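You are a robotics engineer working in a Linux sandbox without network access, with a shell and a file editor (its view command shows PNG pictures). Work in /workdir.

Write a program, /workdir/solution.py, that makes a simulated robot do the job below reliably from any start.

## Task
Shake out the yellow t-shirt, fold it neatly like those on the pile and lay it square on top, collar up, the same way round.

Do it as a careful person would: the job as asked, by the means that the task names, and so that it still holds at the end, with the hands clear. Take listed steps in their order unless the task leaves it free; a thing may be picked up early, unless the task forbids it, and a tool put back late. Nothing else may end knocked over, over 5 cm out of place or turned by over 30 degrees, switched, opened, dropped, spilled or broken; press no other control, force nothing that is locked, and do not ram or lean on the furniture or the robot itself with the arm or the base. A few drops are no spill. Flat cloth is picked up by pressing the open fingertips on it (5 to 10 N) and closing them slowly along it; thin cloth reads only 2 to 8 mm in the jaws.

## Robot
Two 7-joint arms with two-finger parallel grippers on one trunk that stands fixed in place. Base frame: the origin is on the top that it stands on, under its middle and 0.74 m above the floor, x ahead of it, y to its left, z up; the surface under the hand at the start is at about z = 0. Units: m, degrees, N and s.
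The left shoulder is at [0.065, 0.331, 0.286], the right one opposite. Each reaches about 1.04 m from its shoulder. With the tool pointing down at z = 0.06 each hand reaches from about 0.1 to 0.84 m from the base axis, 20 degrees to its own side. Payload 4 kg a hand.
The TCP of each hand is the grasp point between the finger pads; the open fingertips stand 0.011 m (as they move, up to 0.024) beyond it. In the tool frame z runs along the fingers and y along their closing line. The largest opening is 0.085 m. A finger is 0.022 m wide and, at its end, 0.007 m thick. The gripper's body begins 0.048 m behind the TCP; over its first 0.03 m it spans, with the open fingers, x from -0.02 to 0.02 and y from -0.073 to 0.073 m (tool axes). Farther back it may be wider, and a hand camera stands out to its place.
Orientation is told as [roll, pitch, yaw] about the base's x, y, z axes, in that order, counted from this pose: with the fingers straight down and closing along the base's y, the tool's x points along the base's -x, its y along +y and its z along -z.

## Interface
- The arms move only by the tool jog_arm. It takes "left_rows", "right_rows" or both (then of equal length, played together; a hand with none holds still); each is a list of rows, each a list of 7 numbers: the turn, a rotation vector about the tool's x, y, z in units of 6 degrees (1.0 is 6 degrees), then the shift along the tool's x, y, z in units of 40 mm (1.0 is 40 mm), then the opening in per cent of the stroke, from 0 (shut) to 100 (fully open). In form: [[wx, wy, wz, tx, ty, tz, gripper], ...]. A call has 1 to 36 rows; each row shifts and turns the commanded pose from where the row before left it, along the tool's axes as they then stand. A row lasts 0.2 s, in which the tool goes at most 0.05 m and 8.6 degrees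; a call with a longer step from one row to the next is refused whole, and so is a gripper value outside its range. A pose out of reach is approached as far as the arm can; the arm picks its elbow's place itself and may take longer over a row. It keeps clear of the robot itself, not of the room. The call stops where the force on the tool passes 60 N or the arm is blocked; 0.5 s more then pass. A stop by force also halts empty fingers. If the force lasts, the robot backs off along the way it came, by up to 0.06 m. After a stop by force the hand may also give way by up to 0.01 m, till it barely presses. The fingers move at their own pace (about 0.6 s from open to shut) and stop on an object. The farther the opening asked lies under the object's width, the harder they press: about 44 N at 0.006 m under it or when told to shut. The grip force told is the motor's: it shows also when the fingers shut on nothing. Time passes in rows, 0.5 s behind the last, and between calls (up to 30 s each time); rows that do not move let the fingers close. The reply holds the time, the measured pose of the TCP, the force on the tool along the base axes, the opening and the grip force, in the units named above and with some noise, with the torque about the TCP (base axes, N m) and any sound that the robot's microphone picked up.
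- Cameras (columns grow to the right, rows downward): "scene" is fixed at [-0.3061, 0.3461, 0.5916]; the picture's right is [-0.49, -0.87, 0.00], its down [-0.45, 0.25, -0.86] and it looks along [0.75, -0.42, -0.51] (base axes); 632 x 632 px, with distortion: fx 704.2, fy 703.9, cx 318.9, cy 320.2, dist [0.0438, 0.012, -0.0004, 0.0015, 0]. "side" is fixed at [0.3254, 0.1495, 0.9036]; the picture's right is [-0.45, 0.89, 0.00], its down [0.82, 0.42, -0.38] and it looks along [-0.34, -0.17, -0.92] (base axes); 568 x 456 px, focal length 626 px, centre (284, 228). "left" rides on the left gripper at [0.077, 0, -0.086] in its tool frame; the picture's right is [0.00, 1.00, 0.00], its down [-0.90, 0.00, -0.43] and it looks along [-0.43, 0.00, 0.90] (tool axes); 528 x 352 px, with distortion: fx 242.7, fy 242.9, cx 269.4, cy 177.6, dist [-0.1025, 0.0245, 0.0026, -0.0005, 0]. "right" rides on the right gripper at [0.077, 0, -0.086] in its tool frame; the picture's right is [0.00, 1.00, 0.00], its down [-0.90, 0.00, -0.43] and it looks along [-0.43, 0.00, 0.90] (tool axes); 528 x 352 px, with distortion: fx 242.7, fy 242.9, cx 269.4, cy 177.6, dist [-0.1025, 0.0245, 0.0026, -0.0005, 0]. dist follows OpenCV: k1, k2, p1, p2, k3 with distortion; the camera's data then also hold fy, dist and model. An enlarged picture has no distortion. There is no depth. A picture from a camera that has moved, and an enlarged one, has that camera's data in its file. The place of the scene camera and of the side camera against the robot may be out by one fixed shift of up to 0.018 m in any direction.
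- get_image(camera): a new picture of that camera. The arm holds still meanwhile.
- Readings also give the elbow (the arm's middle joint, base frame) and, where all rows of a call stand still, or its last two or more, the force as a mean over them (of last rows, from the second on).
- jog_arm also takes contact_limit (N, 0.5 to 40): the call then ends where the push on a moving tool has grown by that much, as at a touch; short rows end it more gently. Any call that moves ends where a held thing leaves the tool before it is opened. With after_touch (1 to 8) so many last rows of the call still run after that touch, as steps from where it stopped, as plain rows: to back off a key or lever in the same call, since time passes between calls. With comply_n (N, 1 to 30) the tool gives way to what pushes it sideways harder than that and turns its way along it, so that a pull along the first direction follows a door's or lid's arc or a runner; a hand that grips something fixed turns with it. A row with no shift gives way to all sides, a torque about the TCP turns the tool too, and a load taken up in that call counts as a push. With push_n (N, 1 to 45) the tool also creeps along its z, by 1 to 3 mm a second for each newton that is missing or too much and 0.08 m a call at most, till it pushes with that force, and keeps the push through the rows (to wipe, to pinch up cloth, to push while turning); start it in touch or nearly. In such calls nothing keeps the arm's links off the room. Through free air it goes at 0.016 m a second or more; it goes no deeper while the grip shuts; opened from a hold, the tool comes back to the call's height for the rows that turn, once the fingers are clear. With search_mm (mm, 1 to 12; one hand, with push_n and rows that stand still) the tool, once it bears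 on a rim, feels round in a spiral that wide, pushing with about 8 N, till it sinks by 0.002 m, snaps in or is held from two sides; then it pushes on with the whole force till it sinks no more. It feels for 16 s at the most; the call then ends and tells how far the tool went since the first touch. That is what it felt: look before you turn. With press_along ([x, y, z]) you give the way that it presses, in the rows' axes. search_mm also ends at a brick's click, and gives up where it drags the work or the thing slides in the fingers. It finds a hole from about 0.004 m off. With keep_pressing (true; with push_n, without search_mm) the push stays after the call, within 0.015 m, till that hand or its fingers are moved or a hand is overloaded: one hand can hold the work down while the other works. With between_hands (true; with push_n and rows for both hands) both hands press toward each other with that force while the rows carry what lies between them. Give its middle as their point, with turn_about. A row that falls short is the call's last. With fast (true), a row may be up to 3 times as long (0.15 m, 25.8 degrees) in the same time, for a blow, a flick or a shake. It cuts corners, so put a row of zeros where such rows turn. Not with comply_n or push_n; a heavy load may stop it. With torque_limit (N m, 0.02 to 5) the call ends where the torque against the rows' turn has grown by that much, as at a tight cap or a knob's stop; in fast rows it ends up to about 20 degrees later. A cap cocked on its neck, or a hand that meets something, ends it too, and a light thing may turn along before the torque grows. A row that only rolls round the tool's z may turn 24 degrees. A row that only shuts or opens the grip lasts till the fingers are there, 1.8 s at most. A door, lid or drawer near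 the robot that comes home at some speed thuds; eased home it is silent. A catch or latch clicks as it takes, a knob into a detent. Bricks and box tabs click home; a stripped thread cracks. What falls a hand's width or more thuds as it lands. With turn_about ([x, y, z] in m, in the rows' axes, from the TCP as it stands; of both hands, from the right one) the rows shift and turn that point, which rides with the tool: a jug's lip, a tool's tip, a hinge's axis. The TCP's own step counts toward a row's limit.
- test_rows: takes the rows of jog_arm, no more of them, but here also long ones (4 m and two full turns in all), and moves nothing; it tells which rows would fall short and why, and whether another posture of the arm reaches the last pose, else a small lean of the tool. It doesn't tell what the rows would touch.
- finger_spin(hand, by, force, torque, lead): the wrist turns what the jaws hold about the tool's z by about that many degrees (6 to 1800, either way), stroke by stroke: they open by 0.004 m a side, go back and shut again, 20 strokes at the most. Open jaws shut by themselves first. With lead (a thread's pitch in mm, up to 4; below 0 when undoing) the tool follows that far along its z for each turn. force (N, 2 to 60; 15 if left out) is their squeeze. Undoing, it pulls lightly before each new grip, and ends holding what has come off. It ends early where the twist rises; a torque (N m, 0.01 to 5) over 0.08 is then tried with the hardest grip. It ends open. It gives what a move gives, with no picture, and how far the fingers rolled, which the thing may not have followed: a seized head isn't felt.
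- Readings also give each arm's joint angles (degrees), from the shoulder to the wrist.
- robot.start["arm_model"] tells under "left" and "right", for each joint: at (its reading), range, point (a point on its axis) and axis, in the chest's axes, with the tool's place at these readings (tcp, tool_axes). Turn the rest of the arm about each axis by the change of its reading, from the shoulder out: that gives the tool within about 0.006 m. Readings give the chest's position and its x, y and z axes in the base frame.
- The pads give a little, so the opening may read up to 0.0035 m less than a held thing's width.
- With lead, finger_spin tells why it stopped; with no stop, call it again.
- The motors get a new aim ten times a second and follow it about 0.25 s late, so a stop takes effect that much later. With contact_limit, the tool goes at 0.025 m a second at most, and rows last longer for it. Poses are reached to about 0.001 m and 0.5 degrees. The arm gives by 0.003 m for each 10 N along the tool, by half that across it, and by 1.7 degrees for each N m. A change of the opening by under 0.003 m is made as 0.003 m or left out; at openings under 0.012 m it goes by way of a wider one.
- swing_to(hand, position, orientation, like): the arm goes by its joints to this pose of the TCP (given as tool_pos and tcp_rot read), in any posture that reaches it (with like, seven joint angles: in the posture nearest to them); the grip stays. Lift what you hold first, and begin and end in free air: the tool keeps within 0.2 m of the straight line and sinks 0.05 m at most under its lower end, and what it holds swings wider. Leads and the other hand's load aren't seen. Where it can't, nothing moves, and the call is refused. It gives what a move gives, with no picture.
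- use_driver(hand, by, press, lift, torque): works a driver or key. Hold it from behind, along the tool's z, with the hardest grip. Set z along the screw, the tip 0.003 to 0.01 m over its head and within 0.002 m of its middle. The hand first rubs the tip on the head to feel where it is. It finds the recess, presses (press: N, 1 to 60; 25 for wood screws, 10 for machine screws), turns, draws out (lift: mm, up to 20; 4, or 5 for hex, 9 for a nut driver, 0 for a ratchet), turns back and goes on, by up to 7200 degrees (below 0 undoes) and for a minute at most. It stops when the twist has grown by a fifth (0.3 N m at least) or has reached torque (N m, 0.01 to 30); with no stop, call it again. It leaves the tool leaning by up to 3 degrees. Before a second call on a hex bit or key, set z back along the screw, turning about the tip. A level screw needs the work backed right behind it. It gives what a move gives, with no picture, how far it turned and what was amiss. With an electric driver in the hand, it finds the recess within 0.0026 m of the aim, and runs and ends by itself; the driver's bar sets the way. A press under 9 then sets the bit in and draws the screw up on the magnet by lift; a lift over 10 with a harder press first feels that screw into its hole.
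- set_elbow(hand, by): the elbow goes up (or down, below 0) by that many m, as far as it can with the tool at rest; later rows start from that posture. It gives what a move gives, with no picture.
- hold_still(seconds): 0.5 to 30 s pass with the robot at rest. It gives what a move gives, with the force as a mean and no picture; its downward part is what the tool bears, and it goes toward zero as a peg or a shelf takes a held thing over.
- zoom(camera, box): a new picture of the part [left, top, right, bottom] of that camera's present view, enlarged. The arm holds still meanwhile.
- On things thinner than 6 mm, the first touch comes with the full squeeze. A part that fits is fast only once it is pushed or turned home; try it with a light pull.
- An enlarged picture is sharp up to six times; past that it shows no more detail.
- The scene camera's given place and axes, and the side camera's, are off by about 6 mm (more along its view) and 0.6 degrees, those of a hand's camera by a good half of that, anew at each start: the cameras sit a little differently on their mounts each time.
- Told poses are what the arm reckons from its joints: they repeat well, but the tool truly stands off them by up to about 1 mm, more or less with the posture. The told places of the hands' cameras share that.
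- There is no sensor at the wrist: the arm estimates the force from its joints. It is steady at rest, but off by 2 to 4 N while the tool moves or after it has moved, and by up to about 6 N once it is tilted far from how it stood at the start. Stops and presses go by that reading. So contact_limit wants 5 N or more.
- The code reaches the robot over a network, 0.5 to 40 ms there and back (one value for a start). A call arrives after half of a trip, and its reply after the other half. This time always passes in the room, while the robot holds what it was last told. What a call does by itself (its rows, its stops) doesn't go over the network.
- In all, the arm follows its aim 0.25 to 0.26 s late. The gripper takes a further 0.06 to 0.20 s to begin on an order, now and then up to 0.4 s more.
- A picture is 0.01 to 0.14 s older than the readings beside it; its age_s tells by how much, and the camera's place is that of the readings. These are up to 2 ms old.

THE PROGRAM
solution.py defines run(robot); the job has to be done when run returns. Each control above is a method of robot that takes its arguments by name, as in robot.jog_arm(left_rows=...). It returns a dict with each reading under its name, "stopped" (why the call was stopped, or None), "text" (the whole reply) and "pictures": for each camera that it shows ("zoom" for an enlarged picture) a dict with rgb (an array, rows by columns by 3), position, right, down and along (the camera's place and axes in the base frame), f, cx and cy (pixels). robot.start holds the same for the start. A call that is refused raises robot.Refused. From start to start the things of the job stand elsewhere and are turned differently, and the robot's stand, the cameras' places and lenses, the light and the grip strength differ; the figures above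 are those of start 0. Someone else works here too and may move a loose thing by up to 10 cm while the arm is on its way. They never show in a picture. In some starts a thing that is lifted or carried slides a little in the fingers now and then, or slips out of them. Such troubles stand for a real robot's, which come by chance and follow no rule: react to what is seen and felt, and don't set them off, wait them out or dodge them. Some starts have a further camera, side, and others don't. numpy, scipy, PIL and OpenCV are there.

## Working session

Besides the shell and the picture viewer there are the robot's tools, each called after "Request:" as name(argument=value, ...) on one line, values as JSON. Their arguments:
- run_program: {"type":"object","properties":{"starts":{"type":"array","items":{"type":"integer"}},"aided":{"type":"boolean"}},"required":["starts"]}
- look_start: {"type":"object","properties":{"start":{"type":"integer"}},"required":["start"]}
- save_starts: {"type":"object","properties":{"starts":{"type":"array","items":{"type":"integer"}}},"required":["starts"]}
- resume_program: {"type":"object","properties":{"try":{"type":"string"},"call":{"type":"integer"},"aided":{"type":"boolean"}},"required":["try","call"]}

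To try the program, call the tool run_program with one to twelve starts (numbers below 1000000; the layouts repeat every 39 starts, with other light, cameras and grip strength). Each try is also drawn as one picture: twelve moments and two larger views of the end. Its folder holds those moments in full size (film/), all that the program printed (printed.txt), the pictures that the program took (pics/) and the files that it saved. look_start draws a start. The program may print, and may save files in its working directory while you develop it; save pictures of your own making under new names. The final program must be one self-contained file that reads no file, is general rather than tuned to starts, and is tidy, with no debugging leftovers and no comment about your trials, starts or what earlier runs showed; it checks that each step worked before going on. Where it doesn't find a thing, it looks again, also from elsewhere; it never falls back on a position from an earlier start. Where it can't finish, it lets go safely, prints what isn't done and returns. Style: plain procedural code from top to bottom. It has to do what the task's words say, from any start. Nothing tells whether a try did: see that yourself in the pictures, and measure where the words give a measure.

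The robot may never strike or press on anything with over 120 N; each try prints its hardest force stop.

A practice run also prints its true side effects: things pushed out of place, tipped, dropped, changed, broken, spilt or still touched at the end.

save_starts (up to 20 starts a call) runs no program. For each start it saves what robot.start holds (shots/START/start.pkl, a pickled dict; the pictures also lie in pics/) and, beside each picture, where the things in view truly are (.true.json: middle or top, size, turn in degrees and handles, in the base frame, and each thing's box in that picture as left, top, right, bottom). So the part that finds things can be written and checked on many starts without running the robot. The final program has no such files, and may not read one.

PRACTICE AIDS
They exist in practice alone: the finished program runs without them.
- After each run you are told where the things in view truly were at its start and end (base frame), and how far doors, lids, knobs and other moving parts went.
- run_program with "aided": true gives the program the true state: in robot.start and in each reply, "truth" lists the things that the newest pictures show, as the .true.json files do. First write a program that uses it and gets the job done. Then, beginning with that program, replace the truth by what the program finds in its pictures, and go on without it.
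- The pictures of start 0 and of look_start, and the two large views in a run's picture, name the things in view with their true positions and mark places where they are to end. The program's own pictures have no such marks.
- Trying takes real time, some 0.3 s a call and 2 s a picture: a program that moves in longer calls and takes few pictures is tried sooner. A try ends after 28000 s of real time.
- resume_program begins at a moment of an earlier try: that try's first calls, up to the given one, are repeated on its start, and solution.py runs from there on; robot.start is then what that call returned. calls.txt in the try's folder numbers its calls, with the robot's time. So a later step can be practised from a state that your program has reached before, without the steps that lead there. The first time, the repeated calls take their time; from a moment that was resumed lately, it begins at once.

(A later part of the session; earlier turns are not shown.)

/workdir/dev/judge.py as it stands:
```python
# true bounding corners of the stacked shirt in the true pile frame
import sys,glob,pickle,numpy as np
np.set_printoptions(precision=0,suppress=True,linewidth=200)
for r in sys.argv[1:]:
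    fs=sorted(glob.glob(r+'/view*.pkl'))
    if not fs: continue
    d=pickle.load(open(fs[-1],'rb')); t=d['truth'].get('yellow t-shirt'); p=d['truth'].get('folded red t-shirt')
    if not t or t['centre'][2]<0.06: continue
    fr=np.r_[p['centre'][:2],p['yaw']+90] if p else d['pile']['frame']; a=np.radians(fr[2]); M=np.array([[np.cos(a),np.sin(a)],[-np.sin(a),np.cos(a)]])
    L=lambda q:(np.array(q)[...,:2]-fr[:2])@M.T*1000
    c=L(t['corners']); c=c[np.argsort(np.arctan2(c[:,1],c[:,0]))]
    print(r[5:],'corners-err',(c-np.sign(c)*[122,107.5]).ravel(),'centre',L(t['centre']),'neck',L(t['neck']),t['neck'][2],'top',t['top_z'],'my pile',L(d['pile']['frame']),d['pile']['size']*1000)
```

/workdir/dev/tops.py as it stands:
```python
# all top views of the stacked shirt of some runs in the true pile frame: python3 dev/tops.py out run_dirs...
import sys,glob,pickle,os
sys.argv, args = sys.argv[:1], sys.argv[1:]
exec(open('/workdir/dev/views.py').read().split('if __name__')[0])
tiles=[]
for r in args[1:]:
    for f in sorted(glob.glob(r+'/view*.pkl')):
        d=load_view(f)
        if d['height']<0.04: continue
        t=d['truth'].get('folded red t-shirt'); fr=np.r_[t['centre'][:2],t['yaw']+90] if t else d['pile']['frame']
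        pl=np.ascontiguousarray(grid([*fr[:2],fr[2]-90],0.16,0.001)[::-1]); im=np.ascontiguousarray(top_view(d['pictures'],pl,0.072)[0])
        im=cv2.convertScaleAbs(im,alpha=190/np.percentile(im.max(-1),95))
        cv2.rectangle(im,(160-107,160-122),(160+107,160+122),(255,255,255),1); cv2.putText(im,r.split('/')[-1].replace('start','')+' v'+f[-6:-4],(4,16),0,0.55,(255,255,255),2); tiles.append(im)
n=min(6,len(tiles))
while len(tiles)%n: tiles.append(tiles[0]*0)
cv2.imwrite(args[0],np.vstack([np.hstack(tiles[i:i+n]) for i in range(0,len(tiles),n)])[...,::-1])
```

Request:
run_program(starts=[120,126,144,140,135,117,129,124,134,147,153,136], aided=true)

```text
start 120: the program ran to its end; ended at 703 s after 247 calls; force stops 0; side effects: wash tee is still touched; picture: runs/031_start120/film.png
truly, at the start (base frame, m): yellow t-shirt middle [0.251, 0.087, 0.03], its own corners (two of the hem, then the upper outer ends) [[0.194, 0.145, 0.002], [0.226, 0.068, 0.005], [0.196, 0.02, 0.001], [0.249, 0.192, 0.001]], the middle of its top edge [0.323, 0.015, 0.009], 17% lying open
truly, at the end (base frame, m): yellow t-shirt middle [0.271, 0.3, 0.063], its own corners (two of the hem, then the upper outer ends) [[0.194, 0.13, 0.002], [0.241, 0.243, 0.071], [0.267, 0.453, 0.038], [0.355, 0.456, 0.001]], the middle of its top edge [0.258, 0.386, 0.244], 23% lying open; folded red t-shirt middle [-0.123, -0.189, 0.052], turned -135.0 degrees; folded cream t-shirt middle [-0.115, -0.197, 0.031], turned -134.0 degrees
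trying again: the arm was stopped: stopped in row 15 (right hand): the arm was blocked; the commanded pose is now the measured one
CRASH SystemError('too long')

start 126: the program ran to its end; ended at 704 s after 264 calls; force stops 0; side effects: none; picture: runs/031_start126/film.png
truly, at the start (base frame, m): yellow t-shirt middle [0.263, -0.144, 0.03], its own corners (two of the hem, then the upper outer ends) [[0.23, -0.071, 0.002], [0.234, -0.154, 0.005], [0.19, -0.189, 0.001], [0.297, -0.045, 0.001]], the middle of its top edge [0.307, -0.236, 0.009], 18% lying open
truly, at the end (base frame, m): yellow t-shirt middle [-0.164, -0.43, 0.082], its own corners (two of the hem, then the upper outer ends) [[-0.078, -0.456, 0.085], [-0.145, -0.506, 0.076], [-0.228, -0.513, 0.077], [-0.156, -0.469, 0.067]], the middle of its top edge [-0.109, -0.466, 0.075], 21% lying open; folded red t-shirt middle [-0.158, -0.436, 0.052], turned -135.0 degrees; folded cream t-shirt middle [-0.15, -0.445, 0.031], turned -134.0 degrees; folded green t-shirt middle [-0.154, -0.436, 0.01], turned -136.0 degrees
CRASH SystemError('too long')

start 144: the program ran to its end; ended at 621 s after 300 calls; force stops 0; side effects: none; picture: runs/031_start144/film.png
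truly, at the start (base frame, m): yellow t-shirt middle [0.263, -0.068, 0.03], its own corners (two of the hem, then the upper outer ends) [[0.251, 0.011, 0.002], [0.232, -0.069, 0.005], [0.18, -0.091, 0.001], [0.323, 0.019, 0.001]], the middle of its top edge [0.28, -0.168, 0.009], 17% lying open
truly, at the end (base frame, m): yellow t-shirt middle [0.263, -0.068, 0.03], its own corners (two of the hem, then the upper outer ends) [[0.251, 0.011, 0.002], [0.232, -0.069, 0.005], [0.18, -0.091, 0.001], [0.323, 0.019, 0.001]], the middle of its top edge [0.28, -0.168, 0.009], 17% lying open; folded red t-shirt middle [-0.22, -0.047, 0.052], turned -180.0 degrees; folded cream t-shirt middle [-0.221, -0.059, 0.031], turned -179.0 degrees; folded green t-shirt middle [-0.217, -0.05, 0.01], turned 179.0 degrees
not done: the way there leads too close to a wall
not done: the pile and its collar were not made out
not done: the pile and its collar were not made out
not done: the pile and its collar were not made out
not done: the pile and its collar were not made out
not done: the pile and its collar were not made out
The job is not done: the yellow shirt does not lie neatly folded on the pile.

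start 140: the program ran to its end; ended at 481 s after 188 calls; force stops 0; side effects: none; picture: runs/031_start140/film.png
truly, at the start (base frame, m): yellow t-shirt middle [0.501, 0.077, 0.03], its own corners (two of the hem, then the upper outer ends) [[0.51, -0.003, 0.002], [0.532, 0.077, 0.005], [0.585, 0.097, 0.001], [0.438, -0.007, 0.001]], the middle of its top edge [0.488, 0.178, 0.009], 18% lying open
truly, at the end (base frame, m): yellow t-shirt middle [0.929, 0.02, 0.075], its own corners (two of the hem, then the upper outer ends) [[0.871, 0.109, 0.067], [1.04, 0.066, 0.038], [0.987, 0.055, 0.072], [0.859, 0.033, 0.082]], the middle of its top edge [0.941, 0.165, 0.064], 32% lying open
trying again: the right hand did not get to its place
while letting go: the right hand did not get to its place
The yellow shirt lies folded on the pile.

start 135: the program ran to its end; ended at 529 s after 191 calls; force stops 0; side effects: none; picture: runs/031_start135/film.png
truly, at the start (base frame, m): yellow t-shirt middle [0.279, 0.113, 0.03], its own corners (two of the hem, then the upper outer ends) [[0.259, 0.035, 0.002], [0.307, 0.102, 0.005], [0.364, 0.102, 0.001], [0.19, 0.057, 0.001]], the middle of its top edge [0.302, 0.213, 0.009], 18% lying open; folded red t-shirt middle [0.72, 0.047, 0.052], turned 0.0 degrees; folded cream t-shirt middle [0.721, 0.058, 0.031], turned 1.0 degrees; folded green t-shirt middle [0.717, 0.049, 0.01], turned -1.0 degrees
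truly, at the end (base frame, m): yellow t-shirt middle [0.733, 0.027, 0.074], its own corners (two of the hem, then the upper outer ends) [[0.657, 0.118, 0.069], [0.832, 0.119, 0.064], [0.82, 0.074, 0.077], [0.684, 0.085, 0.076]], the middle of its top edge [0.713, 0.164, 0.064], 31% lying open; folded red t-shirt middle [0.724, 0.043, 0.052], turned -1.0 degrees; folded cream t-shirt middle [0.722, 0.057, 0.031], turned 1.0 degrees
The yellow shirt lies folded on the pile.

start 117: the program ran to its end; ended at 701 s after 221 calls; force stops 0; side effects: none; picture: runs/031_start117/film.png
truly, at the start (base frame, m): yellow t-shirt middle [0.197, 0.039, 0.03], its own corners (two of the hem, then the upper outer ends) [[0.125, 0.004, 0.002], [0.208, 0.01, 0.005], [0.244, -0.034, 0.001], [0.097, 0.071, 0.001]], the middle of its top edge [0.288, 0.085, 0.009], 18% lying open; folded red t-shirt middle [0.472, -0.264, 0.052], turned -45.0 degrees; folded cream t-shirt middle [0.48, -0.256, 0.031], turned -44.0 degrees; folded green t-shirt middle [0.472, -0.26, 0.01], turned -46.0 degrees
truly, at the end (base frame, m): yellow t-shirt middle [-0.031, 0.126, 0.016], its own corners (two of the hem, then the upper outer ends) [[-0.3, 0.166, 0.022], [-0.005, 0.181, 0.003], [0.179, 0.14, 0.004], [-0.048, 0.127, 0.001]], the middle of its top edge [0.079, 0.073, 0.001], 32% lying open
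trying again: the arm was stopped: stopped in row 6 (left hand): the arm was blocked (upper arm on something outside); the commanded pose is now the measured one
trying again: the arm was stopped: stopped in row 16 (left hand): the arm was blocked (upper arm on something outside); the commanded pose is now the measured one
CRASH SystemError('too long')

start 129: the program ran to its end; ended at 702 s after 216 calls; force stops 0; side effects: wash tee is still touched; picture: runs/031_start129/film.png
truly, at the start (base frame, m): yellow t-shirt middle [0.105, 0.184, 0.03], its own corners (two of the hem, then the upper outer ends) [[0.041, 0.135, 0.002], [0.121, 0.157, 0.005], [0.165, 0.122, 0.001], [0.001, 0.195, 0.001]], the middle of its top edge [0.185, 0.247, 0.009], 18% lying open; folded red t-shirt middle [0.436, -0.158, 0.052], turned -45.0 degrees; folded cream t-shirt middle [0.445, -0.15, 0.031], turned -44.0 degrees; folded green t-shirt middle [0.436, -0.154, 0.01], turned -46.0 degrees
truly, at the end (base frame, m): yellow t-shirt middle [0.426, 0.177, 0.313], its own corners (two of the hem, then the upper outer ends) [[0.452, 0.136, 0.156], [0.363, 0.154, 0.012], [0.516, 0.18, 0.226], [0.452, 0.186, 0.559]], the middle of its top edge [0.449, 0.19, 0.508], 9% lying open
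trying again: the cloth is not in the fingers
CRASH SystemError('too long')

start 124: the program ran to its end; ended at 599 s after 221 calls; force stops 0; side effects: none; picture: runs/031_start124/film.png
truly, at the start (base frame, m): yellow t-shirt middle [0.206, -0.028, 0.03], its own corners (two of the hem, then the upper outer ends) [[0.144, -0.079, 0.002], [0.222, -0.054, 0.005], [0.268, -0.088, 0.001], [0.101, -0.021, 0.001]], the middle of its top edge [0.284, 0.037, 0.009], 17% lying open; folded red t-shirt middle [0.542, -0.335, 0.052], turned -45.0 degrees; folded cream t-shirt middle [0.551, -0.327, 0.031], turned -44.0 degrees; folded green t-shirt middle [0.542, -0.331, 0.01], turned -46.0 degrees
truly, at the end (base frame, m): yellow t-shirt middle [0.541, -0.343, 0.073], its own corners (two of the hem, then the upper outer ends) [[0.554, -0.248, 0.068], [0.65, -0.334, 0.071], [0.62, -0.333, 0.069], [0.54, -0.269, 0.075]], the middle of its top edge [0.641, -0.248, 0.041], 31% lying open; folded red t-shirt middle [0.542, -0.335, 0.052], turned -45.0 degrees; folded cream t-shirt middle [0.551, -0.327, 0.031], turned -44.0 degrees
The yellow shirt lies folded on the pile.

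start 134: the program ran to its end; ended at 470 s after 172 calls; force stops 0; side effects: none; picture: runs/031_start134/film.png
truly, at the start (base frame, m): yellow t-shirt middle [0.291, -0.123, 0.03], its own corners (two of the hem, then the upper outer ends) [[0.211, -0.132, 0.002], [0.291, -0.154, 0.005], [0.31, -0.207, 0.001], [0.207, -0.059, 0.001]], the middle of its top edge [0.392, -0.11, 0.009], 18% lying open; folded red t-shirt middle [0.542, -0.405, 0.052], turned -45.0 degrees; folded cream t-shirt middle [0.551, -0.397, 0.031], turned -44.0 degrees; folded green t-shirt middle [0.542, -0.401, 0.01], turned -46.0 degrees
truly, at the end (base frame, m): yellow t-shirt middle [0.53, -0.408, 0.074], its own corners (two of the hem, then the upper outer ends) [[0.543, -0.291, 0.07], [0.626, -0.361, 0.075], [0.62, -0.421, 0.075], [0.521, -0.33, 0.078]], the middle of its top edge [0.616, -0.306, 0.059], 29% lying open; folded red t-shirt middle [0.542, -0.405, 0.052], turned -45.0 degrees; folded cream t-shirt middle [0.551, -0.397, 0.031], turned -44.0 degrees
The yellow shirt lies folded on the pile.

start 147: the program ran to its end; ended at 703 s after 294 calls; force stops 1, the hardest at 60 N; side effects: wash pile was pushed out of place; picture: runs/031_start147/film.png
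truly, at the start (base frame, m): yellow t-shirt middle [0.362, 0.081, 0.03], its own corners (two of the hem, then the upper outer ends) [[0.316, 0.015, 0.002], [0.385, 0.06, 0.005], [0.438, 0.039, 0.001], [0.259, 0.06, 0.001]], the middle of its top edge [0.42, 0.165, 0.009], 17% lying open
truly, at the end (base frame, m): yellow t-shirt middle [0.427, -0.009, 0.005], its own corners (two of the hem, then the upper outer ends) [[0.27, 0.239, 0.002], [0.476, 0.244, 0.017], [0.532, -0.109, 0.024], [0.236, -0.127, 0.005]], the middle of its top edge [0.449, -0.229, 0.002], 76% lying open
trying again: the right hand did not get to its place
while letting go: the right hand did not get to its place
while letting go: the right hand did not get to its place
while letting go: the right hand did not get to its place
trying again: the left hand did not get to its place
trying again: the arm was stopped: stopped in row 5 (right hand): the arm was blocked (hand on the other arm); the commanded pose is now the measured one
trying again: the right hand did not get to its place
trying again: the fingers did not get hold of the cloth
trying again: the right hand did not get to its place
trying again: the right hand did not get to its place
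trying again: the right hand did not get to its place
trying again: the right hand did not get to its place
trying again: the right hand did not get to its place
not done: the shirt could not be spread out
trying again: the arm was stopped: stopped in row 4 (right hand): the force on the tool passed its limit at 60 N (the readings are from after the stop); the commanded pose is now the measured one
CRASH SystemError('too long')

start 153: the program ran to its end; ended at 396 s after 157 calls; force stops 0; side effects: none; picture: runs/031_start153/film.png
truly, at the start (base frame, m): yellow t-shirt middle [0.275, 0.074, 0.03], its own corners (two of the hem, then the upper outer ends) [[0.204, 0.037, 0.002], [0.286, 0.046, 0.005], [0.324, 0.003, 0.001], [0.174, 0.103, 0.001]], the middle of its top edge [0.365, 0.123, 0.009], 18% lying open; folded red t-shirt middle [0.542, -0.335, 0.052], turned -45.0 degrees; folded cream t-shirt middle [0.551, -0.327, 0.031], turned -44.0 degrees; folded green t-shirt middle [0.542, -0.331, 0.01], turned -46.0 degrees
truly, at the end (base frame, m): yellow t-shirt middle [0.527, -0.344, 0.074], its own corners (two of the hem, then the upper outer ends) [[0.54, -0.217, 0.068], [0.643, -0.318, 0.07], [0.601, -0.345, 0.068], [0.503, -0.311, 0.069]], the middle of its top edge [0.612, -0.241, 0.064], 30% lying open; folded red t-shirt middle [0.543, -0.335, 0.052], turned -45.0 degrees; folded cream t-shirt middle [0.551, -0.327, 0.031], turned -44.0 degrees
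The yellow shirt lies folded on the pile.

start 136: the program ran to its end; ended at 52 s after 46 calls; force stops 0; side effects: none; picture: runs/031_start136/film.png
truly, at the start (base frame, m): yellow t-shirt middle [0.366, 0.17, 0.03], its own corners (two of the hem, then the upper outer ends) [[0.286, 0.179, 0.002], [0.358, 0.139, 0.005], [0.366, 0.083, 0.001], [0.298, 0.25, 0.001]], the middle of its top edge [0.467, 0.159, 0.009], 18% lying open; folded red t-shirt middle [0.297, -0.27, 0.052], turned -90.0 degrees
truly, at the end (base frame, m): yellow t-shirt middle [0.366, 0.17, 0.03], its own corners (two of the hem, then the upper outer ends) [[0.286, 0.179, 0.002], [0.358, 0.139, 0.005], [0.366, 0.083, 0.001], [0.298, 0.25, 0.001]], the middle of its top edge [0.467, 0.159, 0.009], 18% lying open
not done: the robot refused: it found no way there; nothing moved
not done: the robot refused: it found no way there; nothing moved
not done: the robot refused: it found no way there; nothing moved
not done: the robot refused: it found no way there; nothing moved
not done: the robot refused: it found no way there; nothing moved
not done: the robot refused: it found no way there; nothing moved
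The job is not done: the yellow shirt does not lie neatly folded on the pile.
```

```bash
cd /workdir; cat runs/031_start136/log.txt | cut -c1-260 | head -40; echo; tail -25 runs/031_start136/calls.txt | cut -c1-300; python3 dev/judge.py runs/031_start{140,135,124,134,153,126}
```

```text
   10    8 #6 REFUSED swing_to it found no way there; nothing moved
   10    8 #6 PRINT not done: the robot refused: it found no way there; nothing moved
   10    8 #6 let go l[  0.273   0.152   0.43  140.   ] F[2.2, 1.7, 2.4] w85.2/0 e0.01 r[ 0.373  0.05   0.342 -0.1  ] F[0.0, -0.1, -0.1] w85.2/0 e0.00
   26   20 #14 REFUSED swing_to it found no way there; nothing moved
   26   20 #14 PRINT not done: the robot refused: it found no way there; nothing moved
   26   20 #14 let go l[  0.272   0.152   0.43  140.   ] F[-0.1, 1.0, 1.4] w51.2/0 e0.00 r[ 0.373  0.05   0.352 -0.1  ] F[0.9, 0.5, -1.0] w51.2/0 e0.00
   36   27 #20 REFUSED swing_to it found no way there; nothing moved
   36   27 #20 PRINT not done: the robot refused: it found no way there; nothing moved
   36   27 #20 let go l[  0.273   0.152   0.43  259.9  ] F[0.6, 0.5, 1.6] w51.2/0 e0.01 r[ 0.373  0.05   0.362 -0.1  ] F[-1.0, 0.3, -0.8] w51.2/0 e0.00
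   40   31 #26 REFUSED swing_to it found no way there; nothing moved
   40   31 #26 PRINT not done: the robot refused: it found no way there; nothing moved
   40   31 #26 let go l[  0.272   0.152   0.43  259.9  ] F[0.5, -0.3, 1.9] w51.2/0 e0.00 r[ 0.373  0.05   0.372 -0.1  ] F[-0.3, -0.6, -0.6] w51.2/0 e0.00
   44   35 #32 REFUSED swing_to it found no way there; nothing moved
   44   35 #32 PRINT not done: the robot refused: it found no way there; nothing moved
   44   35 #32 let go l[  0.272   0.152   0.43  259.9  ] F[-0.4, 0.8, 2.0] w51.2/0 e0.00 r[ 0.373  0.05   0.382 -0.1  ] F[-0.6, -0.2, -0.4] w51.2/0 e0.00
   48   38 #37 swing left
   48   39 #38 REFUSED swing_to it found no way there; nothing moved
   48   39 #38 PRINT not done: the robot refused: it found no way there; nothing moved
   48   39 #38 let go l[  0.272   0.152   0.429 259.9  ] F[1.5, 1.1, 0.1] w51.2/0 e0.00 r[ 0.373  0.051  0.391 -0.1  ] F[-0.9, 0.3, -0.1] w51.2/0 e0.00
   52   41 #40 PRINT The job is not done: the yellow shirt does not lie neatly folded on the pile.
   52   41 #40 TRUTH {'name': 'yellow t-shirt', 'centre': [0.366, 0.17, 0.03], 'corners': [[0.37, 0.063, 0.013], [0.483, 0.15, 0.006], [0.351, 0.269, 0.009], [0.26, 0.251, 0.015]], 'top_z': 0.088, 'own_corners': [[0.286, 0.179, 0.002], [0.358, 0.139, 0.005], [
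   52   41 #40 END

16 29.4 s jog_arm
17 29.5 s get_image
18 29.5 s get_image
19 36.3 s swing_to
20 36.3 s get_image
21 37.9 s jog_arm
22 39.4 s jog_arm
23 39.5 s get_image
24 39.5 s get_image
25 40.3 s swing_to
26 40.4 s get_image
27 42.0 s jog_arm
28 43.5 s jog_arm
29 43.5 s get_image
30 43.6 s get_image
31 44.4 s swing_to
32 44.4 s get_image
33 46.0 s jog_arm
34 47.6 s jog_arm
35 47.6 s get_image
36 47.6 s get_image
37 48.5 s swing_to
38 48.5 s get_image
39 50.1 s jog_arm
40 51.6 s jog_arm
031_start140 corners-err [-24.  23. -35. -18.  -9. -19.  -1.  -9.] centre [-26.  -9.] neck [119. -21.] 0.064 top 0.106 my pile [3. 4.] [232. 202.]
031_start135 corners-err [ 10.  -4. -12. -13. -21.  -2.  -2. -23.] centre [-16.  -9.] neck [121.  13.] 0.064 top 0.104 my pile [ 3. -3.] [234. 208.]
031_start124 corners-err [ 13.  -4.   3.   5.   8. -14.   9.  -4.] centre [-6. -5.] neck [132.  -8.] 0.041 top 0.097 my pile [ 2. -5.] [233. 211.]
031_start134 corners-err [ 14.   5.  -5.  23. -10.   1.  -0.  -8.] centre [-11.   6.] neck [122.  18.] 0.059 top 0.098 my pile [2. 1.] [225. 204.]
031_start153 corners-err [  7.  -4.  -7.  21. -29.  11.  -2.  -6.] centre [-18.   5.] neck [115.  18.] 0.064 top 0.105 my pile [ 0. -4.] [231. 208.]
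```

```bash
cd /workdir; cat runs/031_start144/log.txt | cut -c1-240 | head -60
```

```text
   37   26 #14 azimuths {'left': (np.int64(-168), np.int64(8)), 'right': (np.int64(-20), np.int64(168))}
   50   33 #18 swing left
   52   37 #21 azimuths {'left': (np.int64(-168), np.int64(12)), 'right': (np.int64(-20), np.int64(168))}
   58   46 #25 azimuths {'left': (np.int64(-168), np.int64(8)), 'right': (np.int64(-20), np.int64(168))}
   58   49 #25 mark 0.007
   58   49 #25 mark 0.021
   58   49 #25 pile {'frame': array([ -0.223,  -0.047, -90.   ]), 'size': array([0.23 , 0.202]), 'height': np.float64(0.06700000000000002)} {'centre': [-0.22, -0.047, 0.052], 'yaw': -180.0}
   58   50 #25 plan feel_pile [0.]
   58   52 #25 PRINT not done: the way there leads too close to a wall
   58   52 #25 let go l[-0.099  0.209  0.38  37.7  ] F[-1.1, 0.6, 1.5] w85.2/0 e0.01 r[  0.357  -0.033   0.421 -15.1  ] F[0.2, -1.3, 1.2] w85.2/0 e0.01
   70   59 #30 swing left
   76   63 #32 swing left
   83   67 #34 swing left
   85   69 #36 swing right
   92   72 #38 swing right
   98   76 #40 swing right
   98   78 #41 azimuths {'left': (np.int64(-168), np.int64(12)), 'right': (np.int64(-20), np.int64(168))}
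  106   84 #43 swing left
  115   92 #47 swing left
  121   98 #50 swing left
  136  115 #57 swing left
  142  122 #60 swing left
  163  159 #77 PRINT not done: the pile and its collar were not made out
  163  159 #77 let go l[-0.336  0.026  0.259 37.5  ] F[-0.6, 1.6, 0.4] w85.2/0 e0.00 r[   0.425   -0.119    0.42  -269.9  ] F[-0.9, -0.2, 2.3] w51.3/0 e0.00
  175  167 #82 swing left
  181  171 #84 swing left
  188  175 #86 swing left
  190  177 #88 swing right
  196  182 #90 swing right
  203  187 #92 swing right
  203  188 #93 azimuths {'left': (np.int64(-168), np.int64(8)), 'right': (np.int64(-24), np.int64(168))}
  212  194 #95 swing left
  227  206 #102 swing left
  235  215 #105 swing left
  250  230 #112 swing left
  259  240 #117 swing left
  267  246 #121 swing left
  275  252 #124 swing left
  282  258 #129 swing left
  289  267 #136 PRINT not done: the pile and its collar were not made out
  289  267 #136 let go l[-0.099  0.208  0.26  37.4  ] F[-1.0, 0.9, 0.7] w84.9/0 e0.01 r[  0.424  -0.12    0.42  -29.9  ] F[-0.6, 0.6, 0.7] w51.3/0 e0.00
  299  276 #141 swing left
  306  281 #143 swing left
  313  286 #145 swing left
  315  288 #147 swing right
  321  293 #149 swing right
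  328  298 #151 swing right
  328  299 #152 azimuths {'left': (np.int64(-168), np.int64(12)), 'right': (np.int64(-20), np.int64(168))}
  336  305 #154 swing left
  341  308 #157 swing left
  353  318 #162 swing left
  362  325 #165 swing left
  373  337 #172 swing left
  382  344 #177 swing left
  398  364 #192 PRINT not done: the pile and its collar were not made out
  398  364 #192 let go l[-0.147  0.172  0.26  37.701] F[-0.7, 1.8, 0.5] w85.2/0 e0.01 r[   0.424   -0.12     0.42  -270.1  ] F[-1.1, 1.8, 1.2] w51.3/0 e0.00
  408  371 #197 swing left
  415  375 #199 swing left
  421  379 #201 swing left
  423  381 #203 swing right
```

```bash
cd /workdir; python3 dev/tops.py v/a.png runs/031_start{140,135,124,134,153,126} 2>&1 | tail -3; python3 dev/ends.py v/b.png runs/031_start{140,135,124,134,153,126} | tail -3; cat dev/judge.py
```

```text
# true bounding corners of the stacked shirt in the true pile frame
import sys,glob,pickle,numpy as np
np.set_printoptions(precision=0,suppress=True,linewidth=200)
for r in sys.argv[1:]:
    fs=sorted(glob.glob(r+'/view*.pkl'))
    if not fs: continue
    d=pickle.load(open(fs[-1],'rb')); t=d['truth'].get('yellow t-shirt'); p=d['truth'].get('folded red t-shirt')
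    if not t or t['centre'][2]<0.06: continue
    fr=np.r_[p['centre'][:2],p['yaw']+90] if p else d['pile']['frame']; a=np.radians(fr[2]); M=np.array([[np.cos(a),np.sin(a)],[-np.sin(a),np.cos(a)]])
    L=lambda q:(np.array(q)[...,:2]-fr[:2])@M.T*1000
    c=L(t['corners']); c=c[np.argsort(np.arctan2(c[:,1],c[:,0]))]
    print(r[5:],'corners-err',(c-np.sign(c)*[122,107.5]).ravel(),'centre',L(t['centre']),'neck',L(t['neck']),t['neck'][2],'top',t['top_z'],'my pile',L(d['pile']['frame']),d['pile']['size']*1000)/workdir/dev/ends.py:11: RuntimeWarning: divide by zero encountered in scalar divide
  im=cv2.convertScaleAbs(im,alpha=190/np.percentile(im.max(-1),95))
```

View /workdir/v/a.png

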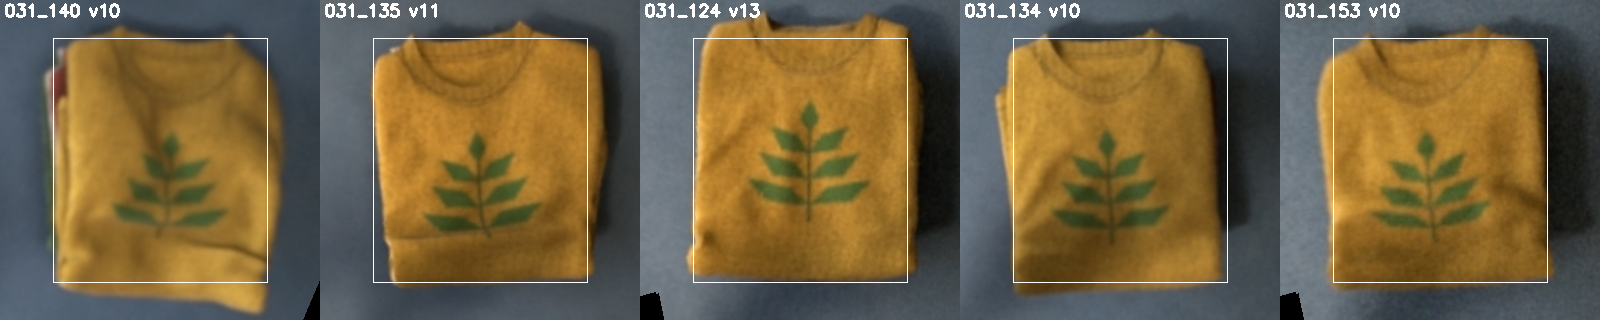

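View /workdir/v/b.png

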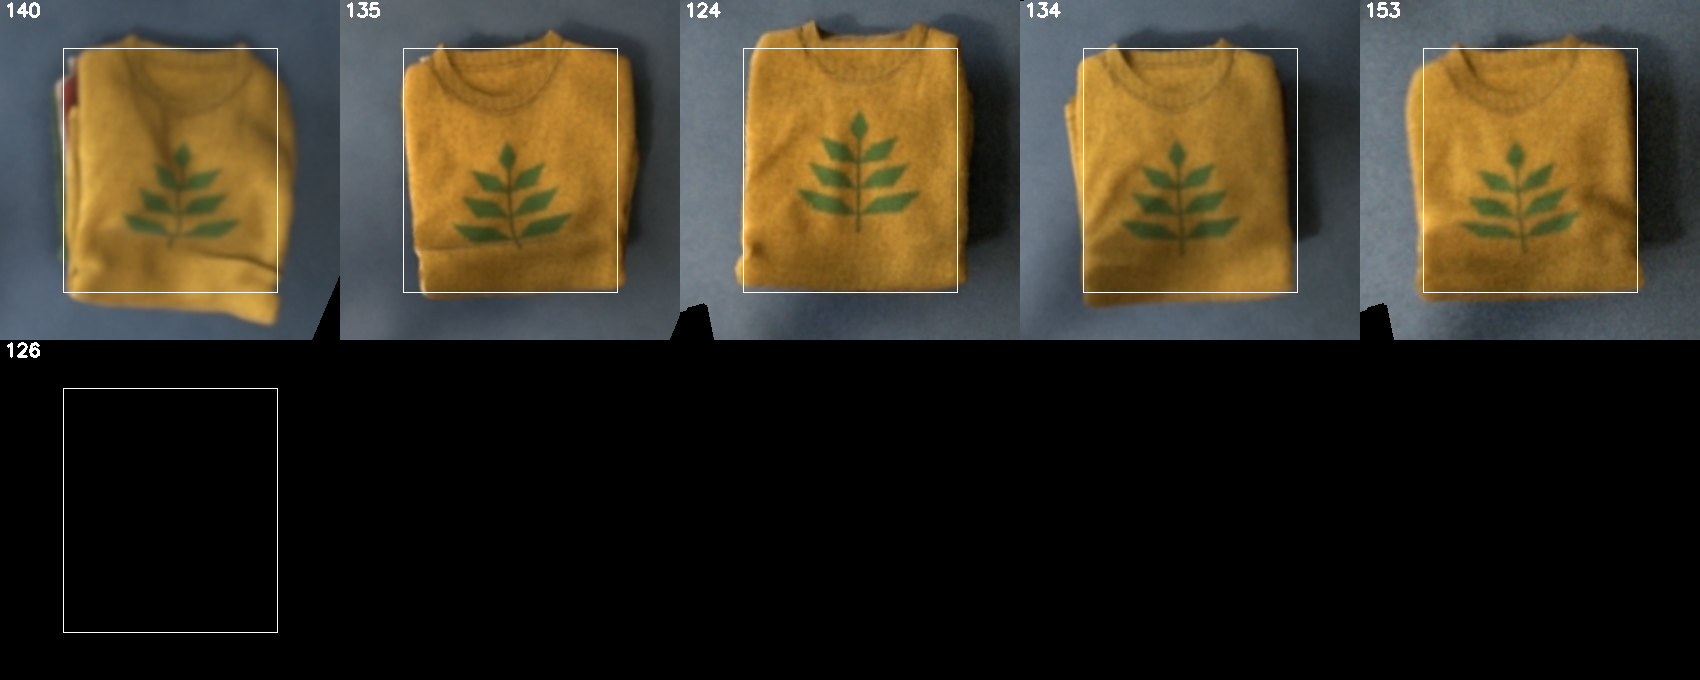

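```bash
cd /workdir; grep -v -E "VIEW|fit |hem |print |reach |mark |closed|pinched|stretched|release" runs/031_start147/log.txt | cut -c1-330 | head -90
```

```text
   37   26 #14 azimuths {'left': (np.int64(-144), np.int64(16)), 'right': (np.int64(-8), np.int64(164))}
   44   31 #17 azimuths {'left': (np.int64(-144), np.int64(16)), 'right': (np.int64(-8), np.int64(164))}
   44   31 #17 pile {'frame': array([ 0.828,  0.048, 90.   ]), 'size': array([0.236, 0.212]), 'height': np.float64(0.049000000000000016)} {'centre': [0.82, 0.047, 0.052], 'yaw': 0.0}
   44   31 #17 plan feel_pile [0.]
   50   37 #21 felt 0.06103840336891928
   53   40 #23 pile {'frame': array([ 0.825,  0.048, 91.023]), 'size': array([0.23 , 0.208]), 'height': np.float64(0.06103840336891928)} {'centre': [0.82, 0.047, 0.052], 'yaw': 0.0}
   88  191 #25 swing left
   99  203 #31 swing left
  103  206 #33 swing right
  110  215 #38 plan take_tip [0. 0.]
  118  221 #40 swing left
  129  277 #42 plan lay_in_line [0. 0. 0. 0. 0. 0. 0. 0.]
  136  337 #45 swing right
  139  370 #47 TEXT jog_arm right hand out of reach, approached as far as the arm can: row 3 (row 3: the arm would meet the other arm; short by 0.006 m and 1.0 degrees) | right joints allow a turn about the tool's z of: [10.0, 0.0] l[0.4653, 0.2209, 0.3409] q[15.4, 15.0, 0.7, 82.7, -0.2, 82.4, -0.1] r[0.2046, 0.1954, 0.5955] q[7
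  140  370 #47 REFUSED swing_to it found no way there; nothing moved
  140  370 #47 PRINT trying again: the right hand did not get to its place
  140  370 #47 let go l[  0.465   0.221   0.33  165.5  ] F[0.4, -1.0, 0.0] w85.1/0 e0.00 r[   0.207    0.205    0.574 -130.025] F[-0.2, -1.1, -1.7] w4.8/34 e0.01
  142  382 #48 plan lay_in_line [0. 0. 0. 0. 0. 0. 0. 0.]
  149  437 #52 TEXT jog_arm right hand out of reach, approached as far as the arm can: row 4 (row 4: the arm would meet the other arm; short by 0.004 m and 1.0 degrees) | right joints allow a turn about the tool's z of: [160.0, -10.0] l[0.4648, 0.2209, 0.3511] q[12.8, 14.8, -2.9, 81.1, 0.7, 84.1, -1.0] r[0.2227, 0.1631, 0.5565] 
  150  437 #52 REFUSED swing_to it found no way there; nothing moved
  150  437 #52 PRINT while letting go: the right hand did not get to its place
  152  449 #53 plan lay_in_line [0. 0. 0. 0. 0. 0. 0. 0.]
  160  507 #57 TEXT jog_arm right hand out of reach, approached as far as the arm can: row 2 (row 2: the arm would meet the other arm; short by 0.008 m and 0.0 degrees) | right joints allow a turn about the tool's z of: [0.0, -80.0] l[0.4662, 0.2211, 0.3507] q[12.7, 14.9, -2.9, 81.0, 0.7, 84.1, -1.0] r[0.22, 0.2156, 0.6231] q[73
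  161  508 #57 REFUSED swing_to it found no way there; nothing moved
  161  508 #57 PRINT while letting go: the right hand did not get to its place
  162  523 #59 TEXT jog_arm right hand out of reach, approached as far as the arm can: row 1 (row 1: the arm would meet the other arm; short by 0.021 m and 0.0 degrees) | right joints allow a turn about the tool's z of: [0.0, 0.0] l[0.4656, 0.2211, 0.3605] q[12.7, 14.7, -2.9, 79.4, 0.7, 85.8, -0.9] r[0.2206, 0.2153, 0.6026] q[72
  163  523 #59 REFUSED swing_to it found no way there; nothing moved
  163  523 #59 PRINT while letting go: the right hand did not get to its place
  166  550 #62 TEXT jog_arm right hand out of reach, approached as far as the arm can: row 2 (row 2: the arm would meet the other arm; short by 0.031 m and 3.0 degrees) | left joints allow a turn about the tool's z of: [230.0, 0.0] | right joints allow a turn about the tool's z of: [0.0, -10.0] l[0.4663, 0.2212, 0.3704] q[9.6, 1
  168  550 #62 REFUSED swing_to it found no way there; nothing moved
  168  550 #62 PRINT trying again: the left hand did not get to its place
  168  550 #62 let go l[  0.466   0.221   0.349 165.4  ] F[0.2, -1.9, -1.0] w51.3/0 e0.02 r[   0.232    0.216    0.596 -130.12 ] F[-1.2, 0.6, -0.5] w55.7/0 e0.01
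  176  555 #66 swing left
  176  557 #67 STOPPED jog_arm stopped in row 5 (right hand): the arm was blocked (hand on the other arm); the commanded pose is now the measured one [([0.2944, 0.0793, 0.3348], [1.1, -1.5, -1.3]), ([0.3612, -0.0277, 0.4694], [1.7, -0.5, -1.0])]
  177  557 #67 PRINT trying again: the arm was stopped: stopped in row 5 (right hand): the arm was blocked (hand on the other arm); the commanded pose is now the measured one
  177  557 #67 let go l[  0.293   0.077   0.314 135.964] F[1.1, -1.5, -1.3] w51.3/0 e0.01 r[   0.361   -0.028    0.458 -131.308] F[1.7, -0.5, -1.0] w85.1/0 e0.04
  186  563 #71 swing left
  196  572 #76 swing left
  196  575 #77 TEXT jog_arm right hand out of reach, approached as far as the arm can: row 12 (row 12: the arm would meet the other arm; short by 0.029 m and 3.0 degrees) | left joints allow a turn about the tool's z of: [190.0, 0.0] | right joints allow a turn about the tool's z of: [0.0, -20.0] | stops so far: 1 l[0.4654, 0.22
  199  575 #77 REFUSED swing_to it found no way there; nothing moved
  199  575 #77 PRINT trying again: the right hand did not get to its place
  199  575 #77 let go l[  0.465   0.222   0.33  168.1  ] F[1.2, -3.2, -1.2] w51.3/0 e0.00 r[   0.254    0.157    0.482 -112.266] F[0.1, -0.1, -0.8] w85.1/0 e0.05
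  200  577 #79 TEXT jog_arm right hand out of reach, approached as far as the arm can: row 1 (row 1: joint 6 at its end (1 is at the shoulder); short by 0.008 m and 0.0 degrees) | right joints allow a turn about the tool's z of: [0.0, -20.0] | stops so far: 1 l[0.465, 0.2213, 0.3603] q[15.8, 14.5, 1.3, 79.8, -0.2, 85.6, -2.6] r[
  203  578 #80 swing right
  217  596 #92 plan take_tip [0.02 0.01]
  225  603 #95 swing right
  235  655 #97 PRINT trying again: the fingers did not get hold of the cloth
  235  655 #97 let go l[  0.425   0.12    0.331 152.9  ] F[1.2, 0.2, -0.3] w51.3/0 e0.01 r[   0.218    0.373    0.121 -252.712] F[0.0, -0.6, -0.8] w42.9/0 e0.01
  245  663 #100 REFUSED swing_to it found no way there; nothing moved
  245  664 #101 plan take_tip [0.01 0.01]
  251  670 #102 REFUSED swing_to it found no way there; nothing moved
  251  670 #103 TEXT jog_arm right hand out of reach, approached as far as the arm can: row 1 (row 1: the arm would meet the other arm; short by 0.037 m and 0.0 degrees) | right joints allow a turn about the tool's z of: [50.0, -140.0] | stops so far: 1 l[0.3572, 0.0324, 0.3514] q[71.0, 16.2, 36.3, 81.8, -9.7, 85.2, 7.1] r[0.210
  252  670 #103 PRINT trying again: the right hand did not get to its place
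  252  670 #103 let go l[  0.357   0.032   0.33  138.   ] F[0.7, -0.2, -0.4] w51.3/0 e0.05 r[   0.21     0.283    0.118 -213.1  ] F[0.3, -0.7, -1.4] w42.0/0 e0.02
  254  672 #104 REFUSED swing_to it found no way there; nothing moved
  263  679 #106 REFUSED swing_to it found no way there; nothing moved
  263  680 #107 plan take_tip [0.01 0.01]
  269  687 #108 REFUSED swing_to it found no way there; nothing moved
  269  688 #109 TEXT jog_arm right hand out of reach, approached as far as the arm can: row 1 (row 1: the arm would meet the other arm; short by 0.037 m and 0.0 degrees) | right joints allow a turn about the tool's z of: [20.0, -70.0] | stops so far: 1 l[0.3566, 0.0328, 0.3514] q[73.5, 16.5, 39.7, 82.0, -10.5, 85.3, 7.7] r[0.211
  270  688 #109 PRINT trying again: the right hand did not get to its place
  270  688 #109 let go l[  0.357   0.033   0.33  138.2  ] F[0.8, -1.4, -0.9] w51.3/0 e0.05 r[   0.211    0.283    0.119 -212.7  ] F[0.5, -0.6, -1.5] w42.5/0 e0.02
  272  689 #110 REFUSED swing_to it found no way there; nothing moved
  281  698 #112 REFUSED swing_to it found no way there; nothing moved
  281  699 #113 plan take_tip [0.01 0.01]
  288  706 #114 REFUSED swing_to it found no way there; nothing moved
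  288  707 #115 TEXT jog_arm right hand out of reach, approached as far as the arm can: row 1 (row 1: the arm would meet the other arm; short by 0.037 m and 0.0 degrees) | right joints allow a turn about the tool's z of: [10.0, -140.0] | stops so far: 1 l[0.3568, 0.0326, 0.3508] q[75.4, 17.0, 42.8, 82.0, -11.7, 85.6, 9.0] r[0.21
  288  707 #115 PRINT trying again: the right hand did not get to its place
  288  707 #115 let go l[  0.357   0.033   0.33  138.2  ] F[1.2, -0.2, 1.6] w51.3/0 e0.06 r[   0.21     0.284    0.118 -212.9  ] F[0.1, -0.6, 0.3] w42.5/0 e0.02
  290  708 #116 REFUSED swing_to it found no way there; nothing moved
  300  717 #118 REFUSED swing_to it found no way there; nothing moved
  301  719 #119 swing right
  301  720 #120 plan take_tip [0.01 0.01]
  308  725 #121 REFUSED swing_to it found no way there; nothing moved
  308  726 #122 TEXT jog_arm right hand out of reach, approached as far as the arm can: row 1 (row 1: the arm would meet the other arm; short by 0.037 m and 0.0 degrees) | right joints allow a turn about the tool's z of: [80.0, -140.0] | stops so far: 1 l[0.3578, 0.0332, 0.3509] q[70.1, 16.0, 35.0, 81.9, -9.2, 85.0, 6.6] r[0.211
  309  726 #122 PRINT trying again: the right hand did not get to its place
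  309  726 #122 let go l[  0.358   0.033   0.33  138.1  ] F[1.6, -1.0, 0.2] w51.3/0 e0.04 r[   0.211    0.283    0.118 -212.   ] F[0.9, -0.8, -1.5] w42.5/0 e0.01
  310  727 #123 REFUSED swing_to it found no way there; nothing moved
  320  737 #125 REFUSED swing_to it found no way there; nothing moved
  320  738 #126 plan take_tip [0.01 0.01]
  327  744 #127 REFUSED swing_to it found no way there; nothing moved
  327  745 #128 TEXT jog_arm right hand out of reach, approached as far as the arm can: row 1 (row 1: the arm would meet the other arm; short by 0.037 m and 0.0 degrees) | right joints allow a turn about the tool's z of: [30.0, -140.0] | stops so far: 1 l[0.3572, 0.0326, 0.3515] q[73.3, 16.5, 39.8, 82.0, -10.9, 85.3, 7.9] r[0.20
  328  745 #128 PRINT trying again: the right hand did not get to its place
  328  745 #128 let go l[  0.357   0.032   0.331 138.3  ] F[1.8, -1.0, -0.9] w51.3/0 e0.05 r[   0.21     0.282    0.118 -212.7  ] F[-1.2, 0.7, -0.6] w42.9/0 e0.00
  329  746 #129 REFUSED swing_to it found no way there; nothing moved
  331  748 #130 PRINT not done: the shirt could not be spread out
  331  748 #130 let go l[  0.357   0.032   0.34  138.3  ] F[1.2, -0.4, -1.5] w51.3/0 e0.05 r[   0.21     0.282    0.181 -212.7  ] F[1.3, 0.9, -2.7] w50.8/0 e0.01
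  332  749 #131 REFUSED swing_to it found no way there; nothing moved
  342  756 #133 REFUSED swing_to it found no way there; nothing moved
  342  757 #134 plan take_tip [0.01 0.01]
  346  762 #136 swing left
```

View /workdir/runs/031_start147/film.png

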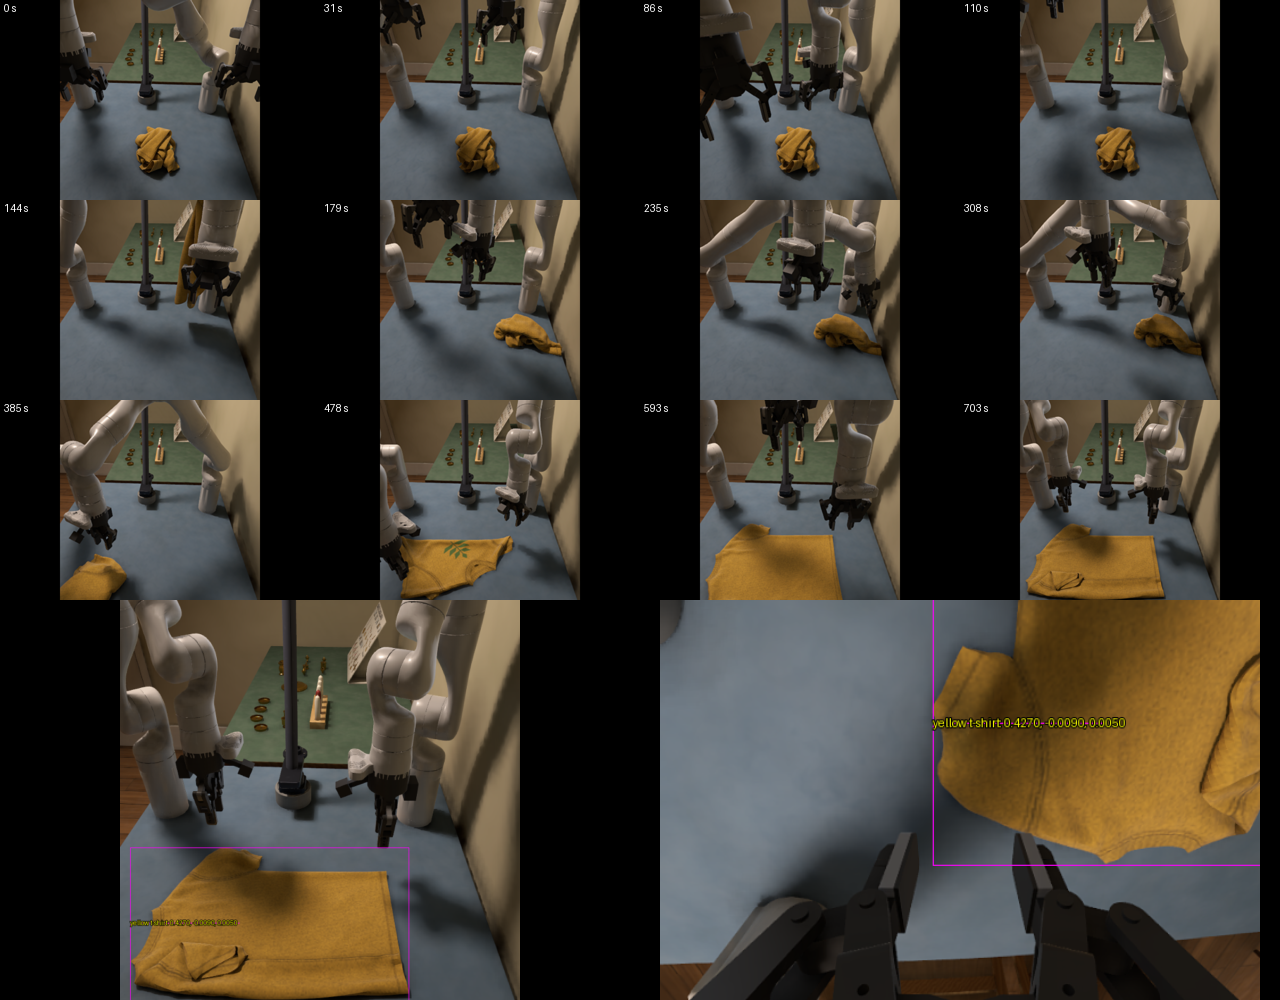

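```bash
cd /workdir; grep -v -E "fit |hem |print |reach |mark |closed|stretched|release" runs/031_start147/log.txt | cut -c1-300 | sed -n '98,150p'
```

```text
  342  757 #134 plan take_tip [0.01 0.01]
  346  762 #136 swing left
  355  853 #137 pinched r[   0.196    0.218    0.008 -150.598] F[-0.7, 0.1, 13.6] w4.4/10 e0.04
  355  854 #137 plan lay_in_line [0. 0. 0. 0. 0. 0. 0. 0.]
  364  925 #140 swing left
  375  990 #144 DONE lay_in_line
  381  995 #146 swing left
  381  996 #147 VIEW 9 lay_in_line 1 area 0.052 ([[0.56, -0.131], [0.584, -0.199], [0.444, -0.196], [0.404, -0.15]], [0.462, -0.114, 0.009], 0.28, 0.052)
  381  996 #147 plan take_tip [0. 0.]
  388 1023 #149 pinched l[  0.439  -0.1     0.003 154.4  ] F[0.0, -1.2, 6.9] w3.5/26 e0.02
  388 1024 #149 plan lay_in_line [0. 0. 0. 0. 0. 0. 0. 0.]
  410 1184 #156 DONE lay_in_line
  414 1189 #158 swing left
  415 1190 #159 swing right
  415 1190 #160 VIEW 10 lay_in_line 1 area 0.062 ([[0.47, -0.086], [0.468, -0.218], [0.462, -0.076], [0.23, 0.135]], [0.346, 0.042, 0.002], 0.34, 0.049)
  415 1199 #160 plan lay_by_tips [0.   0.   0.01 0.01 0.01 0.01 0.01 0.01 0.01 0.01 0.01]
  429 1208 #162 swing left
  438 1291 #163 pinched l[  0.216   0.138   0.002 109.6  ] F[-0.2, -1.7, 5.1] w8.4/4 e0.01 r[  0.483  -0.225   0.003 -76.199] F[-2.2, 0.0, 8.9] w8.4/8 e0.02
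  456 1456 #170 DONE lay_by_tips
  461 1462 #172 swing left
  466 1469 #177 VIEW 11 lay_by_tips 3 area 0.089 ([[0.563, -0.065], [0.344, -0.258], [0.565, -0.149], [0.321, 0.219]], [0.469, 0.107, 0.002], 0.5, 0.032)
  466 1475 #177 plan lay_by_tips [0.   0.01 0.01 0.01 0.01 0.01 0.01 0.01 0.01 0.   0.  ]
  480 1486 #180 swing left
  482 1487 #181 swing right
  490 1541 #182 pinched l[  0.305   0.22    0.004 141.201] F[-0.6, -4.4, 10.1] w8.4/3 e0.01 r[  0.551  -0.141   0.003 -38.1  ] F[-1.3, -0.5, 4.6] w3.5/30 e0.01
  507 1690 #189 DONE lay_by_tips
  513 1695 #191 swing left
  515 1696 #192 swing right
  524 1705 #196 swing left
  530 1709 #198 swing right
  536 1715 #201 swing right
  542 1718 #203 swing left
  546 1721 #205 swing right
  546 1722 #206 VIEW 12 lay_by_tips 3 area 0.142 ([[0.674, 0.153], [0.648, -0.186], [0.31, -0.245], [0.315, 0.232]], [0.368, 0.034, 0.006], 0.77, 0.029)
  557 1730 #209 swing right
  563 1748 #212 pinched l[ 0.652  0.132  0.003 84.997] F[4.8, -2.6, 4.3] w2.0/13 e0.00 r[   0.624   -0.157    0.002 -275.09 ] F[1.1, 0.7, 3.5] w2.9/30 e0.00
  584 1878 #219 DONE lay_by_hem
  590 1884 #221 swing left
  592 1886 #222 swing right
  600 1894 #227 swing left
  612 1906 #233 swing left
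  619 1912 #235 swing right
  628 1919 #238 swing right
  635 1927 #242 swing left
  638 1929 #243 swing right
  638 1931 #244 plan fold_over [0.01 0.   0.   0.   0.   0.   0.   0.   0.  ]
  644 1935 #246 swing right
  647 1943 #249 STOPPED jog_arm stopped in row 4 (right hand): the force on the tool passed its limit at 60 N (the readings are from after the stop); the commanded pose is now the measured one [([0.6151, 0.225, 0.0485], [-0.1, -1.7, -2.8]), ([0.6546, -0.0569, 0.0595], [-0.7, 1.7, 0.0])]
  649 1943 #249 PRINT trying again: the arm was stopped: stopped in row 4 (right hand): the force on the tool passed its limit at 60 N (the readings are from after the stop); the commanded pose is now the measured one
  649 1943 #249 let go l[ 0.613  0.225  0.025 91.596] F[-0.1, -1.7, -2.8] w44.0/0 e0.03 r[  0.653  -0.057   0.036 -88.   ] F[-0.7, 1.7, 0.0] w45.5/0 e0.01
  659 1964 #253 swing right
  668 1973 #257 swing left
  668 1974 #258 VIEW 14 again 2 area 0.171 ([[0.266, 0.236], [0.614, 0.25], [0.596, -0.125], [0.237, -0.131]], [0.447, -0.231, 0.002], 0.92, 0.024)
```

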